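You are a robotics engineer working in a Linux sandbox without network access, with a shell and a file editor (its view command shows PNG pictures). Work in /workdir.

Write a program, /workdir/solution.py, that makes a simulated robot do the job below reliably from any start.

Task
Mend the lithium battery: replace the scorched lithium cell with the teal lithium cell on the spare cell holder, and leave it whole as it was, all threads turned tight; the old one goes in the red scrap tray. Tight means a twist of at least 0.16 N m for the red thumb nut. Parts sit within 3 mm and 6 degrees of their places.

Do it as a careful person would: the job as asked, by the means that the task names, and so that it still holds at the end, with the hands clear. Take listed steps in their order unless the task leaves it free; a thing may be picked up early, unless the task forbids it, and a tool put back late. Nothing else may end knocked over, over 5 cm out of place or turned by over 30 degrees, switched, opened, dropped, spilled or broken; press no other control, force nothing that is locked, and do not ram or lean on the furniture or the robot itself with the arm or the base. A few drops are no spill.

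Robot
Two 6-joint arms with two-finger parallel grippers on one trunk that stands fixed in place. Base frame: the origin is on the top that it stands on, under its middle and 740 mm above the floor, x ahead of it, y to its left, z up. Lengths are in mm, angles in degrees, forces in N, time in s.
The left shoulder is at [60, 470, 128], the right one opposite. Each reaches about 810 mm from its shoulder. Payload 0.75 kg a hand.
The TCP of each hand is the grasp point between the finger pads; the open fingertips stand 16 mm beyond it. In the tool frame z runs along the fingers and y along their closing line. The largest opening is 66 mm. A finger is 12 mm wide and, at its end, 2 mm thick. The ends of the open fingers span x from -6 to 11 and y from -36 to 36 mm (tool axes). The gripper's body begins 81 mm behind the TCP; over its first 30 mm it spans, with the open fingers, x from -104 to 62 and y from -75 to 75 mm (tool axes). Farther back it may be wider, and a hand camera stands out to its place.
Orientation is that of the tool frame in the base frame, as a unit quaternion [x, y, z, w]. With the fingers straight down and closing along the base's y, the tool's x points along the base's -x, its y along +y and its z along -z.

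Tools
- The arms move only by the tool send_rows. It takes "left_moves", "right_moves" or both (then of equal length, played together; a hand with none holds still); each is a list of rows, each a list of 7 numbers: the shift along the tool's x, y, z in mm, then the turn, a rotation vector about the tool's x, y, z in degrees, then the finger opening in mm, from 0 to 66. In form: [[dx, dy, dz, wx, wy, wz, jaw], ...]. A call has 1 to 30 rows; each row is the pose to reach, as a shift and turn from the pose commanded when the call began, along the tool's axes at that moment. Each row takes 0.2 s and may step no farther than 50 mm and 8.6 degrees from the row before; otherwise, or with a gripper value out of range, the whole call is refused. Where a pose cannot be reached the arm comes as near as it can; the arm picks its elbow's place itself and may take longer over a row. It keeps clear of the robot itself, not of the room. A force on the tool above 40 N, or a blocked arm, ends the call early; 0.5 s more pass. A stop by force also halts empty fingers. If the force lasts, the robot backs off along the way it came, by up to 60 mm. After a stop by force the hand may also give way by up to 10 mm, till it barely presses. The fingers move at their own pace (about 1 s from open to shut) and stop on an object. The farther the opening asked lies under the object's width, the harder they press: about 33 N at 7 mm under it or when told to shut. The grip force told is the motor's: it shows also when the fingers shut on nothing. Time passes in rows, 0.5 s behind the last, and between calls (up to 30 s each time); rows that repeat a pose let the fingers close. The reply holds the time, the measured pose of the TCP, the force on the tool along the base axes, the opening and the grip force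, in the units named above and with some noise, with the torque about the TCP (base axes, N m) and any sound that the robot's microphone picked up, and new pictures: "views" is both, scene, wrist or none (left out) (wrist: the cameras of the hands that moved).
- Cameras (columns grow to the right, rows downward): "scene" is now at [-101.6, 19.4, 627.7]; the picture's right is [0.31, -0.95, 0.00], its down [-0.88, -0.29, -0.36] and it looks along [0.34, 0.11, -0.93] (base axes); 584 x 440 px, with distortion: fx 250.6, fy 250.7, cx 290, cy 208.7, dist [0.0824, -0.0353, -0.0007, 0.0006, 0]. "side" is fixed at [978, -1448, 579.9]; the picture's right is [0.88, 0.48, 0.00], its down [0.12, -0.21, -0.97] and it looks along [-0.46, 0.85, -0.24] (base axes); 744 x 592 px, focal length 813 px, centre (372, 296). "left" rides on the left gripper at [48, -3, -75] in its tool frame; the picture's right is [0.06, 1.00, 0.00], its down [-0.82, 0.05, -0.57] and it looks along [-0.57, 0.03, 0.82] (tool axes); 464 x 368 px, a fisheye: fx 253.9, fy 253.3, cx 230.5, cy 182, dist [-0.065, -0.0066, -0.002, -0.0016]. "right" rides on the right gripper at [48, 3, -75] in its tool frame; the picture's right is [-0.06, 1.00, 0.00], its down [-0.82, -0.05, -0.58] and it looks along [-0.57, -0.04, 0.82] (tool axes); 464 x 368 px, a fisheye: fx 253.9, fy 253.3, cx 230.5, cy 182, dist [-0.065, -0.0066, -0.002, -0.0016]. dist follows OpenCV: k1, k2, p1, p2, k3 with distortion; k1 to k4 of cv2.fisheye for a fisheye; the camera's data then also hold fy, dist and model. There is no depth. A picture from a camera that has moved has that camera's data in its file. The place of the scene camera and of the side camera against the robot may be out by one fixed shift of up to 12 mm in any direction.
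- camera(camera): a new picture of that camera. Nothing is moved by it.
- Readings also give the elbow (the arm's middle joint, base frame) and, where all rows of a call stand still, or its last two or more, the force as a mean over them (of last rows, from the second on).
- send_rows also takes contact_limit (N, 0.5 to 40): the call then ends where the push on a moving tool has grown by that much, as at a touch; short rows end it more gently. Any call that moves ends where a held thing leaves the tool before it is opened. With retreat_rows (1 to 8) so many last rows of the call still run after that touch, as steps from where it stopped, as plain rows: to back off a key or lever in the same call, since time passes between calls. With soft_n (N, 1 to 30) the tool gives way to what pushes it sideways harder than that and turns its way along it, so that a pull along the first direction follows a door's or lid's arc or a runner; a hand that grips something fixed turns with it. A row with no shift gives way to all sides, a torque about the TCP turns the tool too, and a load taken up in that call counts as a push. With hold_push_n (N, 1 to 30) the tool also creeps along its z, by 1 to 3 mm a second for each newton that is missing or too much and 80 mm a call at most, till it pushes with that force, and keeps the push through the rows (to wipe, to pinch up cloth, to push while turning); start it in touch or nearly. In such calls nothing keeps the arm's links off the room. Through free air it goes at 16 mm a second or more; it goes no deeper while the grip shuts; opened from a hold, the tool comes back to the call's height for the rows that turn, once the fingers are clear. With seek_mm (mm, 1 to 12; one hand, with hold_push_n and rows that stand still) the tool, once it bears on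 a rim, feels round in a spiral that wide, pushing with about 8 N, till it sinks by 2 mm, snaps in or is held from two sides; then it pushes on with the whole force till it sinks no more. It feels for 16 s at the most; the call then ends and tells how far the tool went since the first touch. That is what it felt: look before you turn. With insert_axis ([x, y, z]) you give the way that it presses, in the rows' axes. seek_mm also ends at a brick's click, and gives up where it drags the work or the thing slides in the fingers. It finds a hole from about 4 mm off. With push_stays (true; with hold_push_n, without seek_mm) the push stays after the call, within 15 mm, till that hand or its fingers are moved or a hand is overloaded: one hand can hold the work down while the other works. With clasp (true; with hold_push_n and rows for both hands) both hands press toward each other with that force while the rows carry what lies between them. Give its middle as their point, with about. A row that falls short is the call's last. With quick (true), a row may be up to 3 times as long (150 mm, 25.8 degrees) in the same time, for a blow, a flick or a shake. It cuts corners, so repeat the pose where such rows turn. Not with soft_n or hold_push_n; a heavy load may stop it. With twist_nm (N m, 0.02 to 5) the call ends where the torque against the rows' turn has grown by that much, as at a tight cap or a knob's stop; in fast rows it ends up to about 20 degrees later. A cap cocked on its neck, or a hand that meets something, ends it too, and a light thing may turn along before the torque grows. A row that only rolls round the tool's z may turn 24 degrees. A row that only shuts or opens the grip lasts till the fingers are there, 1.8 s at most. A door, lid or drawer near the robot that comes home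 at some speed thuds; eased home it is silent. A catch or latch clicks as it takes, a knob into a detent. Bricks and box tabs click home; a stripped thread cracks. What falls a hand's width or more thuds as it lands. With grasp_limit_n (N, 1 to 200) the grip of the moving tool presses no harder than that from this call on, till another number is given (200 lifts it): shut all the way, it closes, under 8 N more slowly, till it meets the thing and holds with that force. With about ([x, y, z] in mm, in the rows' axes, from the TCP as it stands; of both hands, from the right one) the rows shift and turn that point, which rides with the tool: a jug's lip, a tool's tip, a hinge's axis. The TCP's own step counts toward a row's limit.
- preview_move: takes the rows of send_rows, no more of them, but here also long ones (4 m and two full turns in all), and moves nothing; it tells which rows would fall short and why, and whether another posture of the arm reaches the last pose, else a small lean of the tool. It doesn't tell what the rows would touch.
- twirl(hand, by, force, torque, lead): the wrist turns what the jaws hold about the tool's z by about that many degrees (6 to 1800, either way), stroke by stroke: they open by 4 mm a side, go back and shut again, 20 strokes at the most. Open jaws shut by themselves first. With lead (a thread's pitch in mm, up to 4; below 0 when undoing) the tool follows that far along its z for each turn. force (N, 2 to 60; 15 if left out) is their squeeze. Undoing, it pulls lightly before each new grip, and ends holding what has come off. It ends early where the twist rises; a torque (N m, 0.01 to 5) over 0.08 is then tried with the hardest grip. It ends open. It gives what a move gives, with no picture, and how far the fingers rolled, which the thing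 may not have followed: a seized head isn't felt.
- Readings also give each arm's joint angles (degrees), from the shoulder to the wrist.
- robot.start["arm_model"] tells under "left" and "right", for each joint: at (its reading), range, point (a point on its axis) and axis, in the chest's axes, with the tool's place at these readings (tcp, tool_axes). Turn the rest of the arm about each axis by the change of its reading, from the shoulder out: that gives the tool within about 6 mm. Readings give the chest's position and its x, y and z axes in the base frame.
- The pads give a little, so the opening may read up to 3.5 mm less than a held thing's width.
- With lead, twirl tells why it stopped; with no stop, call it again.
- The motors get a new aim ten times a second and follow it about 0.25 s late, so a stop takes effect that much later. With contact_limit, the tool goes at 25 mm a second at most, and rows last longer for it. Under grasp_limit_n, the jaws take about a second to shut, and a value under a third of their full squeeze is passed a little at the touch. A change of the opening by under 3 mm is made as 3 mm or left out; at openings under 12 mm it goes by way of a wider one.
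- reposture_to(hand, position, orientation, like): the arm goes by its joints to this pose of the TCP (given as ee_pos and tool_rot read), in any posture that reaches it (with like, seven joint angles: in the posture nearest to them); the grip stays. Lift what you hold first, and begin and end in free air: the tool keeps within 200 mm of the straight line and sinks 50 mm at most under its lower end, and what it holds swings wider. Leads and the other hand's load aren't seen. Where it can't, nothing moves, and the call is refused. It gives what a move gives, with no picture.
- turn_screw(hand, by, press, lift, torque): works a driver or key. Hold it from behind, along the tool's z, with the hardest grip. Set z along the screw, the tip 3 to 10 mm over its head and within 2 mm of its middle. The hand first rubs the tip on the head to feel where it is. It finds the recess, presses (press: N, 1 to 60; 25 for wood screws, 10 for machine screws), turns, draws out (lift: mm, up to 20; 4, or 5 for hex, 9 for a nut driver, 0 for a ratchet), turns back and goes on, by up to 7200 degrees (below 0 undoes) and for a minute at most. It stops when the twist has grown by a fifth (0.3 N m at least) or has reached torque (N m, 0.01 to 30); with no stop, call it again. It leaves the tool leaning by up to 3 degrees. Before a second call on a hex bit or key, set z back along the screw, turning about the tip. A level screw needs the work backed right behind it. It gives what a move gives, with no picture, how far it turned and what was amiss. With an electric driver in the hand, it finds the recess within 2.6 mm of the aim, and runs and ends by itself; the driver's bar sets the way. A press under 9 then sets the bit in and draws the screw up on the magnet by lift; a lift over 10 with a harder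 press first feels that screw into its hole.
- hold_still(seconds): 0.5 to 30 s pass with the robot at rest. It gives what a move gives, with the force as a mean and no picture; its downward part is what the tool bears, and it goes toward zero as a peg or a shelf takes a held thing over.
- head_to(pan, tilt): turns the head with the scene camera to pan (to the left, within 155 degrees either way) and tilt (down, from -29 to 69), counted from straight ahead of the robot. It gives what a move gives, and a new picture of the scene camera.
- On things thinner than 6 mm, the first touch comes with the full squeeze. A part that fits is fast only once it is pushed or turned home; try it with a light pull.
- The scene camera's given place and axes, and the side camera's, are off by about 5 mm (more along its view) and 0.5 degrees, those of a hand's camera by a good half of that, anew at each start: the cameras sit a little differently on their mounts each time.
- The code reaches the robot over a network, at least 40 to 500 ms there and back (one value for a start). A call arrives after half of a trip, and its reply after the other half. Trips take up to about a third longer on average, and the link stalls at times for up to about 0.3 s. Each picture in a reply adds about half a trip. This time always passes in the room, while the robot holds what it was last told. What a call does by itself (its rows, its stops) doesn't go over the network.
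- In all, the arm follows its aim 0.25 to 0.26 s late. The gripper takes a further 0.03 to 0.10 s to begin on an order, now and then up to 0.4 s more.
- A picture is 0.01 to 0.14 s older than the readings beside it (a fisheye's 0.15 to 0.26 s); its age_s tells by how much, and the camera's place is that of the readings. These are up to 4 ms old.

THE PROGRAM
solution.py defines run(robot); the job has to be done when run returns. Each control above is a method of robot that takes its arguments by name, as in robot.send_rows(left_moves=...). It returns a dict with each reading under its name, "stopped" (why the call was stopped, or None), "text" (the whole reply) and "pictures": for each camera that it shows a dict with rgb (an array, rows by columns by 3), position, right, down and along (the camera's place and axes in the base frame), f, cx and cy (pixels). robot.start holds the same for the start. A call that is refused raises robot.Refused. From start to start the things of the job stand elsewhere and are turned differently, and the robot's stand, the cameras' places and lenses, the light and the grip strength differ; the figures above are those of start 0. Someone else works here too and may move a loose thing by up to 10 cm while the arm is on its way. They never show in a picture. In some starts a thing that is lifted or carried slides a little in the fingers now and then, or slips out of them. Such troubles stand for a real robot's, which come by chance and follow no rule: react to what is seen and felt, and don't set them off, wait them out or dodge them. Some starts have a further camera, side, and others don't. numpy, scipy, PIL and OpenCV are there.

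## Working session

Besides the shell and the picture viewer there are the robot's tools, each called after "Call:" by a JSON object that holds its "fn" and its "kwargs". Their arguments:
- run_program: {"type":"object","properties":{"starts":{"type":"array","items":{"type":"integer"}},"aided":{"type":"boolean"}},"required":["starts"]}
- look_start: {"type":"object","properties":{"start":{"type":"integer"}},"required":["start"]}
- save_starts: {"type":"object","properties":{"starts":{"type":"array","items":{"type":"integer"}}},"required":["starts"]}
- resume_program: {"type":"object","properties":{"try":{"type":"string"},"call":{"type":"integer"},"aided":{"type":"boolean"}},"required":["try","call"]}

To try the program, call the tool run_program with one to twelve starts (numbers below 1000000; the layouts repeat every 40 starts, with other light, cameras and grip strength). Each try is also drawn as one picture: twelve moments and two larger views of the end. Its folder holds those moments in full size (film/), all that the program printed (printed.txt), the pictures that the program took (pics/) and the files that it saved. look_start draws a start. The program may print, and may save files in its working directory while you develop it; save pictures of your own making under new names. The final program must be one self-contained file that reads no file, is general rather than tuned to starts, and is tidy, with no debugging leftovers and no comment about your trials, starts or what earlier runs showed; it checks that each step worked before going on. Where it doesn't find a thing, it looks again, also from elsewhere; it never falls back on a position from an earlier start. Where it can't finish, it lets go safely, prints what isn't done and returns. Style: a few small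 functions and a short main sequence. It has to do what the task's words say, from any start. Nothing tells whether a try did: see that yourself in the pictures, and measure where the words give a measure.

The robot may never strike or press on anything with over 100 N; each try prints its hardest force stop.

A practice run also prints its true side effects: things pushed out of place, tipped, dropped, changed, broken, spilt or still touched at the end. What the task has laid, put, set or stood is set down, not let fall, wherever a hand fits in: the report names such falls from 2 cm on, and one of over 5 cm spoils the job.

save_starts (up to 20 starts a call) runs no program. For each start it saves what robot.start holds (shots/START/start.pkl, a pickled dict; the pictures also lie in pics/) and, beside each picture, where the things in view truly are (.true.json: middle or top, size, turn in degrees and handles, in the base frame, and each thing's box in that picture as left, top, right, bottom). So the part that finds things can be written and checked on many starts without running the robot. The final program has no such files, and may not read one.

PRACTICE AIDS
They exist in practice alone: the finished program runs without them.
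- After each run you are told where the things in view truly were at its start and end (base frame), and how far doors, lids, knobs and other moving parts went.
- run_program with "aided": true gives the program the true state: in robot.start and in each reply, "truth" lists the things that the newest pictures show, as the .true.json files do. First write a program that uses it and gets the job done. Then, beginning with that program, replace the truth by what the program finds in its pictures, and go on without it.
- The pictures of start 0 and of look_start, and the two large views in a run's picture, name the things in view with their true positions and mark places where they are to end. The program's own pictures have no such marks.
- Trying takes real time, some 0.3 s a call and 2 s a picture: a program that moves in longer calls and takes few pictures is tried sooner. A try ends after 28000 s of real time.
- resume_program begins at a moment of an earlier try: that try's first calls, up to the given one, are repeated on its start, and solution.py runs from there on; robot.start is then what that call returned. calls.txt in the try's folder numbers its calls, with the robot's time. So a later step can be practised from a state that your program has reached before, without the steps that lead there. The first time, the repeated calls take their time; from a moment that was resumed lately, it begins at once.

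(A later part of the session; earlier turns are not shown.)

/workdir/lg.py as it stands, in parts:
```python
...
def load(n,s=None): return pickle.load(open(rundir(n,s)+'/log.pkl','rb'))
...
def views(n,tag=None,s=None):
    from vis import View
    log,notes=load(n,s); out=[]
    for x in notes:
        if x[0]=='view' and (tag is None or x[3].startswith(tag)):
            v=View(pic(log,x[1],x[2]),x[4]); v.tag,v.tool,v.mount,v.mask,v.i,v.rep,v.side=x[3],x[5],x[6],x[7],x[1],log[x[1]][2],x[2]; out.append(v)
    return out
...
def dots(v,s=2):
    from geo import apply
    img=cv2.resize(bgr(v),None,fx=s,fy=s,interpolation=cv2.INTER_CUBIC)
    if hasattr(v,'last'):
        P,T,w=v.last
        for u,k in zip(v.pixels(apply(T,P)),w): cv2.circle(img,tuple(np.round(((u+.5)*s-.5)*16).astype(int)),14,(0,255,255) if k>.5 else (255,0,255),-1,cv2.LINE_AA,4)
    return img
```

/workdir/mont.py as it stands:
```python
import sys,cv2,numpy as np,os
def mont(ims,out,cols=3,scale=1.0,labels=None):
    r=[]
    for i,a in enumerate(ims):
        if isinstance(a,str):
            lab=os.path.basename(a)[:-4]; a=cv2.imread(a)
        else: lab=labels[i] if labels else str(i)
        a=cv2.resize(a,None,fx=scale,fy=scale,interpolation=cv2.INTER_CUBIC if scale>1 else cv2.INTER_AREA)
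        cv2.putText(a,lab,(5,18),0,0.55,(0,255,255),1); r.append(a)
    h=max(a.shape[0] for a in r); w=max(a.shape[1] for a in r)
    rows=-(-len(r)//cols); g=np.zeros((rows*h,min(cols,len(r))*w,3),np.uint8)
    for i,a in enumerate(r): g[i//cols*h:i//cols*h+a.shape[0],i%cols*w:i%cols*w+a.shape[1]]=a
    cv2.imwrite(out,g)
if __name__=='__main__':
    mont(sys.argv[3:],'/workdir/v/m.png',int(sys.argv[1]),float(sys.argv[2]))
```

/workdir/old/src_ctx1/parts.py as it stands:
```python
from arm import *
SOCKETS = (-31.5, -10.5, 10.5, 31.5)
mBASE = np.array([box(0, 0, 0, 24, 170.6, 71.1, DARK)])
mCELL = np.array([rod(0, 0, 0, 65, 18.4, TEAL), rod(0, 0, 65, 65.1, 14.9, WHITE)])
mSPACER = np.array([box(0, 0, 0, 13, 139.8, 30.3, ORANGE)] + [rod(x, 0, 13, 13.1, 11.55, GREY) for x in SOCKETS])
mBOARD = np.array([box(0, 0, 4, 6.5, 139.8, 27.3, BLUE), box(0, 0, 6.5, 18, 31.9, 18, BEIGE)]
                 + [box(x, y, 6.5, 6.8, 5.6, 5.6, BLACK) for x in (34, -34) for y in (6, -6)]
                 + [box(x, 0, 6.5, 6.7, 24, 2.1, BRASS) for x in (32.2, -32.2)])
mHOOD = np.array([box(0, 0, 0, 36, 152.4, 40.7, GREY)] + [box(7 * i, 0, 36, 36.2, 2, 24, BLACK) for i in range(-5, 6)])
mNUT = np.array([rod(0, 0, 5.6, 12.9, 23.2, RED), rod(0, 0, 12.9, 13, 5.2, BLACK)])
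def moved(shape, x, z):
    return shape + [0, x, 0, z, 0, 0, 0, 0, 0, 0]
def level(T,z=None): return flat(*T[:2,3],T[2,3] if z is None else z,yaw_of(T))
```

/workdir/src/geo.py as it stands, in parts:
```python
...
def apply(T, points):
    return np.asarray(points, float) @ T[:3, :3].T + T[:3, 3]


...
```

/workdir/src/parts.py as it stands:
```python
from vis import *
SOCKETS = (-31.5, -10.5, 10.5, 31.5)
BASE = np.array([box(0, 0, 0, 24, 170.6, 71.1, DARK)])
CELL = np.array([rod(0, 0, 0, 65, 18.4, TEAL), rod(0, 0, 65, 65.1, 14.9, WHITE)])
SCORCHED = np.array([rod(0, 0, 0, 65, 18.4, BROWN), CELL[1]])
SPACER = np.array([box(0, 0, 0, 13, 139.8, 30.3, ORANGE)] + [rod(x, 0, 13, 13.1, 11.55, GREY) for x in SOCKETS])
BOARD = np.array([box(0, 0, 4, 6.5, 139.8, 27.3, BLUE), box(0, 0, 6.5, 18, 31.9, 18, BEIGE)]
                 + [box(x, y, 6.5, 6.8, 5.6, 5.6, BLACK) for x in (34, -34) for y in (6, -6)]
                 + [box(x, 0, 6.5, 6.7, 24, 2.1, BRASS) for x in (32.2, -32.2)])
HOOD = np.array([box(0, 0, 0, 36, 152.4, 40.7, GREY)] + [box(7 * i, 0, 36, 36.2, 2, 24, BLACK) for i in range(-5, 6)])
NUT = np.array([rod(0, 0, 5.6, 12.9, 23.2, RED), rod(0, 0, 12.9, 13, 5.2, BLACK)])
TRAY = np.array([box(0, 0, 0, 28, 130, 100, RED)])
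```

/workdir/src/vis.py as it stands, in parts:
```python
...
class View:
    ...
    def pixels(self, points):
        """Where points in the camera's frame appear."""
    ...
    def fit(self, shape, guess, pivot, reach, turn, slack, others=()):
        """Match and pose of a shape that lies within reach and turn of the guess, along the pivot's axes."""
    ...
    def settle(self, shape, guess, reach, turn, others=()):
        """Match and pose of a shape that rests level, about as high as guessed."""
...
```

View /workdir/v/m.png

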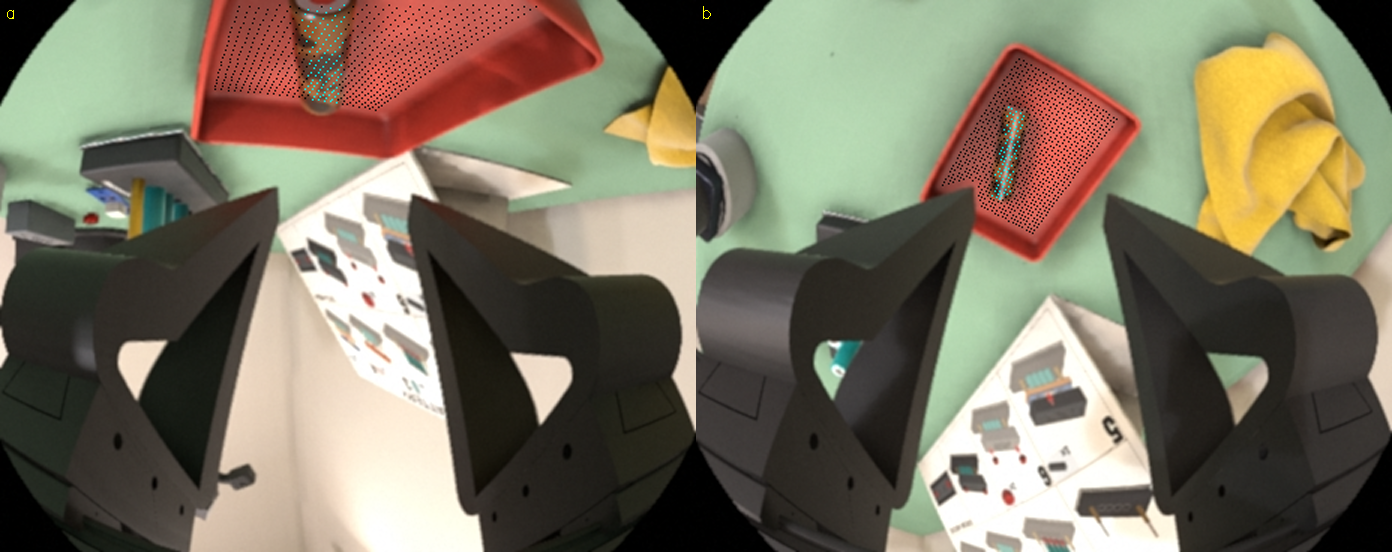

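```bash
cd /workdir && ls runs/018_start76 runs/018_start76/film; sed -n '262,300p' runs/018_start76/calls.txt | cut -c1-200
```

```text
runs/018_start76:
calls.txt
film
film.png
log.pkl
pics
printed.txt
solution.py

runs/018_start76/film:
00_475s.png
01_501s.png
02_531s.png
03_590s.png
04_622s.png
05_659s.png
06_694s.png
07_732s.png
08_773s.png
09_859s.png
10_904s.png
11_919s.png
262 624.2 s send_rows
263 626.1 s send_rows
264 628.1 s send_rows
265 629.0 s send_rows
266 631.1 s send_rows
267 635.8 s send_rows
268 636.6 s send_rows
269 637.5 s send_rows
270 639.8 s send_rows
271 641.2 s send_rows
272 642.1 s send_rows
273 644.0 s send_rows
274 645.4 s send_rows
275 647.1 s send_rows
276 648.4 s send_rows
277 650.6 s send_rows
278 651.6 s send_rows
279 653.8 s send_rows
280 658.5 s send_rows
281 659.4 s send_rows
282 660.2 s send_rows
283 662.0 s send_rows
284 662.9 s send_rows
285 665.2 s send_rows
286 666.6 s send_rows
287 668.1 s send_rows
288 669.5 s send_rows
289 672.0 s send_rows
290 674.1 s send_rows
291 675.7 s send_rows
292 678.2 s send_rows
293 679.7 s send_rows
294 681.5 s send_rows
295 684.0 s send_rows
296 686.1 s send_rows
297 687.0 s send_rows
298 688.8 s send_rows
299 691.1 s send_rows
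300 692.0 s send_rows
```

```bash
cd /workdir && python3 - <<'E'
import cv2
from mont import mont
ims=[cv2.imread('runs/018_start76/film/%s.png'%n) for n in ('04_622s','05_659s','06_694s','07_732s')]
print(ims[0].shape); mont(ims,'v/m.png',2,1,['622','659','694','732'])
E
ls runs/018_start76/pics | head -50
```

```text
(400, 640, 3)
420_right.json
420_right.png
426_left.json
426_left.png
429_left.json
429_left.png
434_left.json
434_left.png
437_left.json
437_left.png
439_left.json
439_left.png
453_left.json
453_left.png
455_left.json
455_left.png
461_left.json
461_left.png
463_left.json
463_left.png
464_left.json
464_left.png
466_left.json
466_left.png
468_left.json
468_left.png
471_left.json
471_left.png
```

View /workdir/v/m.png

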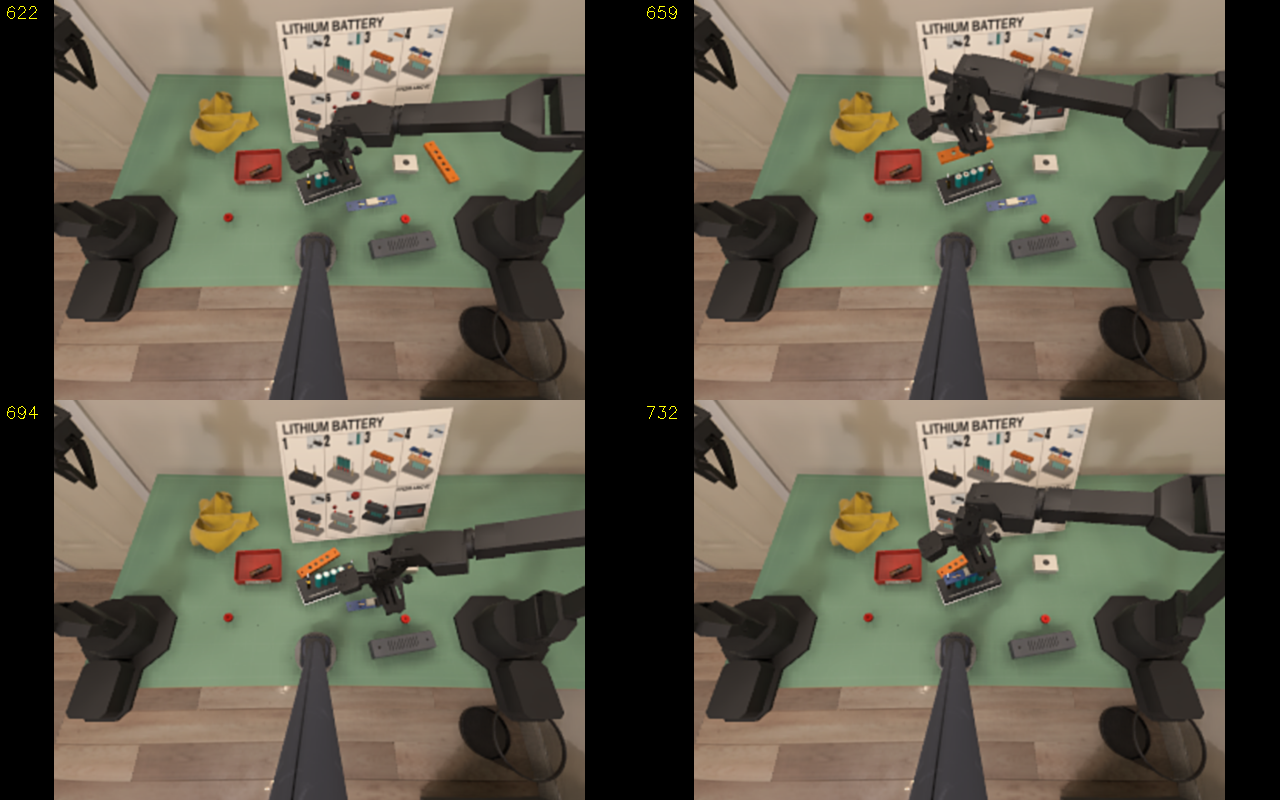

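```bash
cd /workdir && python3 - <<'E'
from lg import *
from parts import *
log,notes=load(17,76); V=[v for v in views(17,None,76) if 'spare' in v.tag][:4]; ims=[]
for v in V:
    for x in notes:
        if x[1]==v.i and x[0]=='fit': v.settle(x[2],x[4],0,0,x[7]); 
        if x[1]==v.i and x[0]=='hold': v.fit(x[2],x[4],v.tool,0,0,[1]*6,x[5])
    P,T,w=v.last; c=v.pixels(apply(T,P)).mean(0).astype(int)*4
    im=dots(v,4); im=cv2.copyMakeBorder(im,400,400,400,400,0); ims.append(im[c[1]+100:c[1]+700,c[0]+180:c[0]+620])
mont(ims,'v/m.png',4,1,[v.tag for v in V])
E
```

```text
(no output)
```

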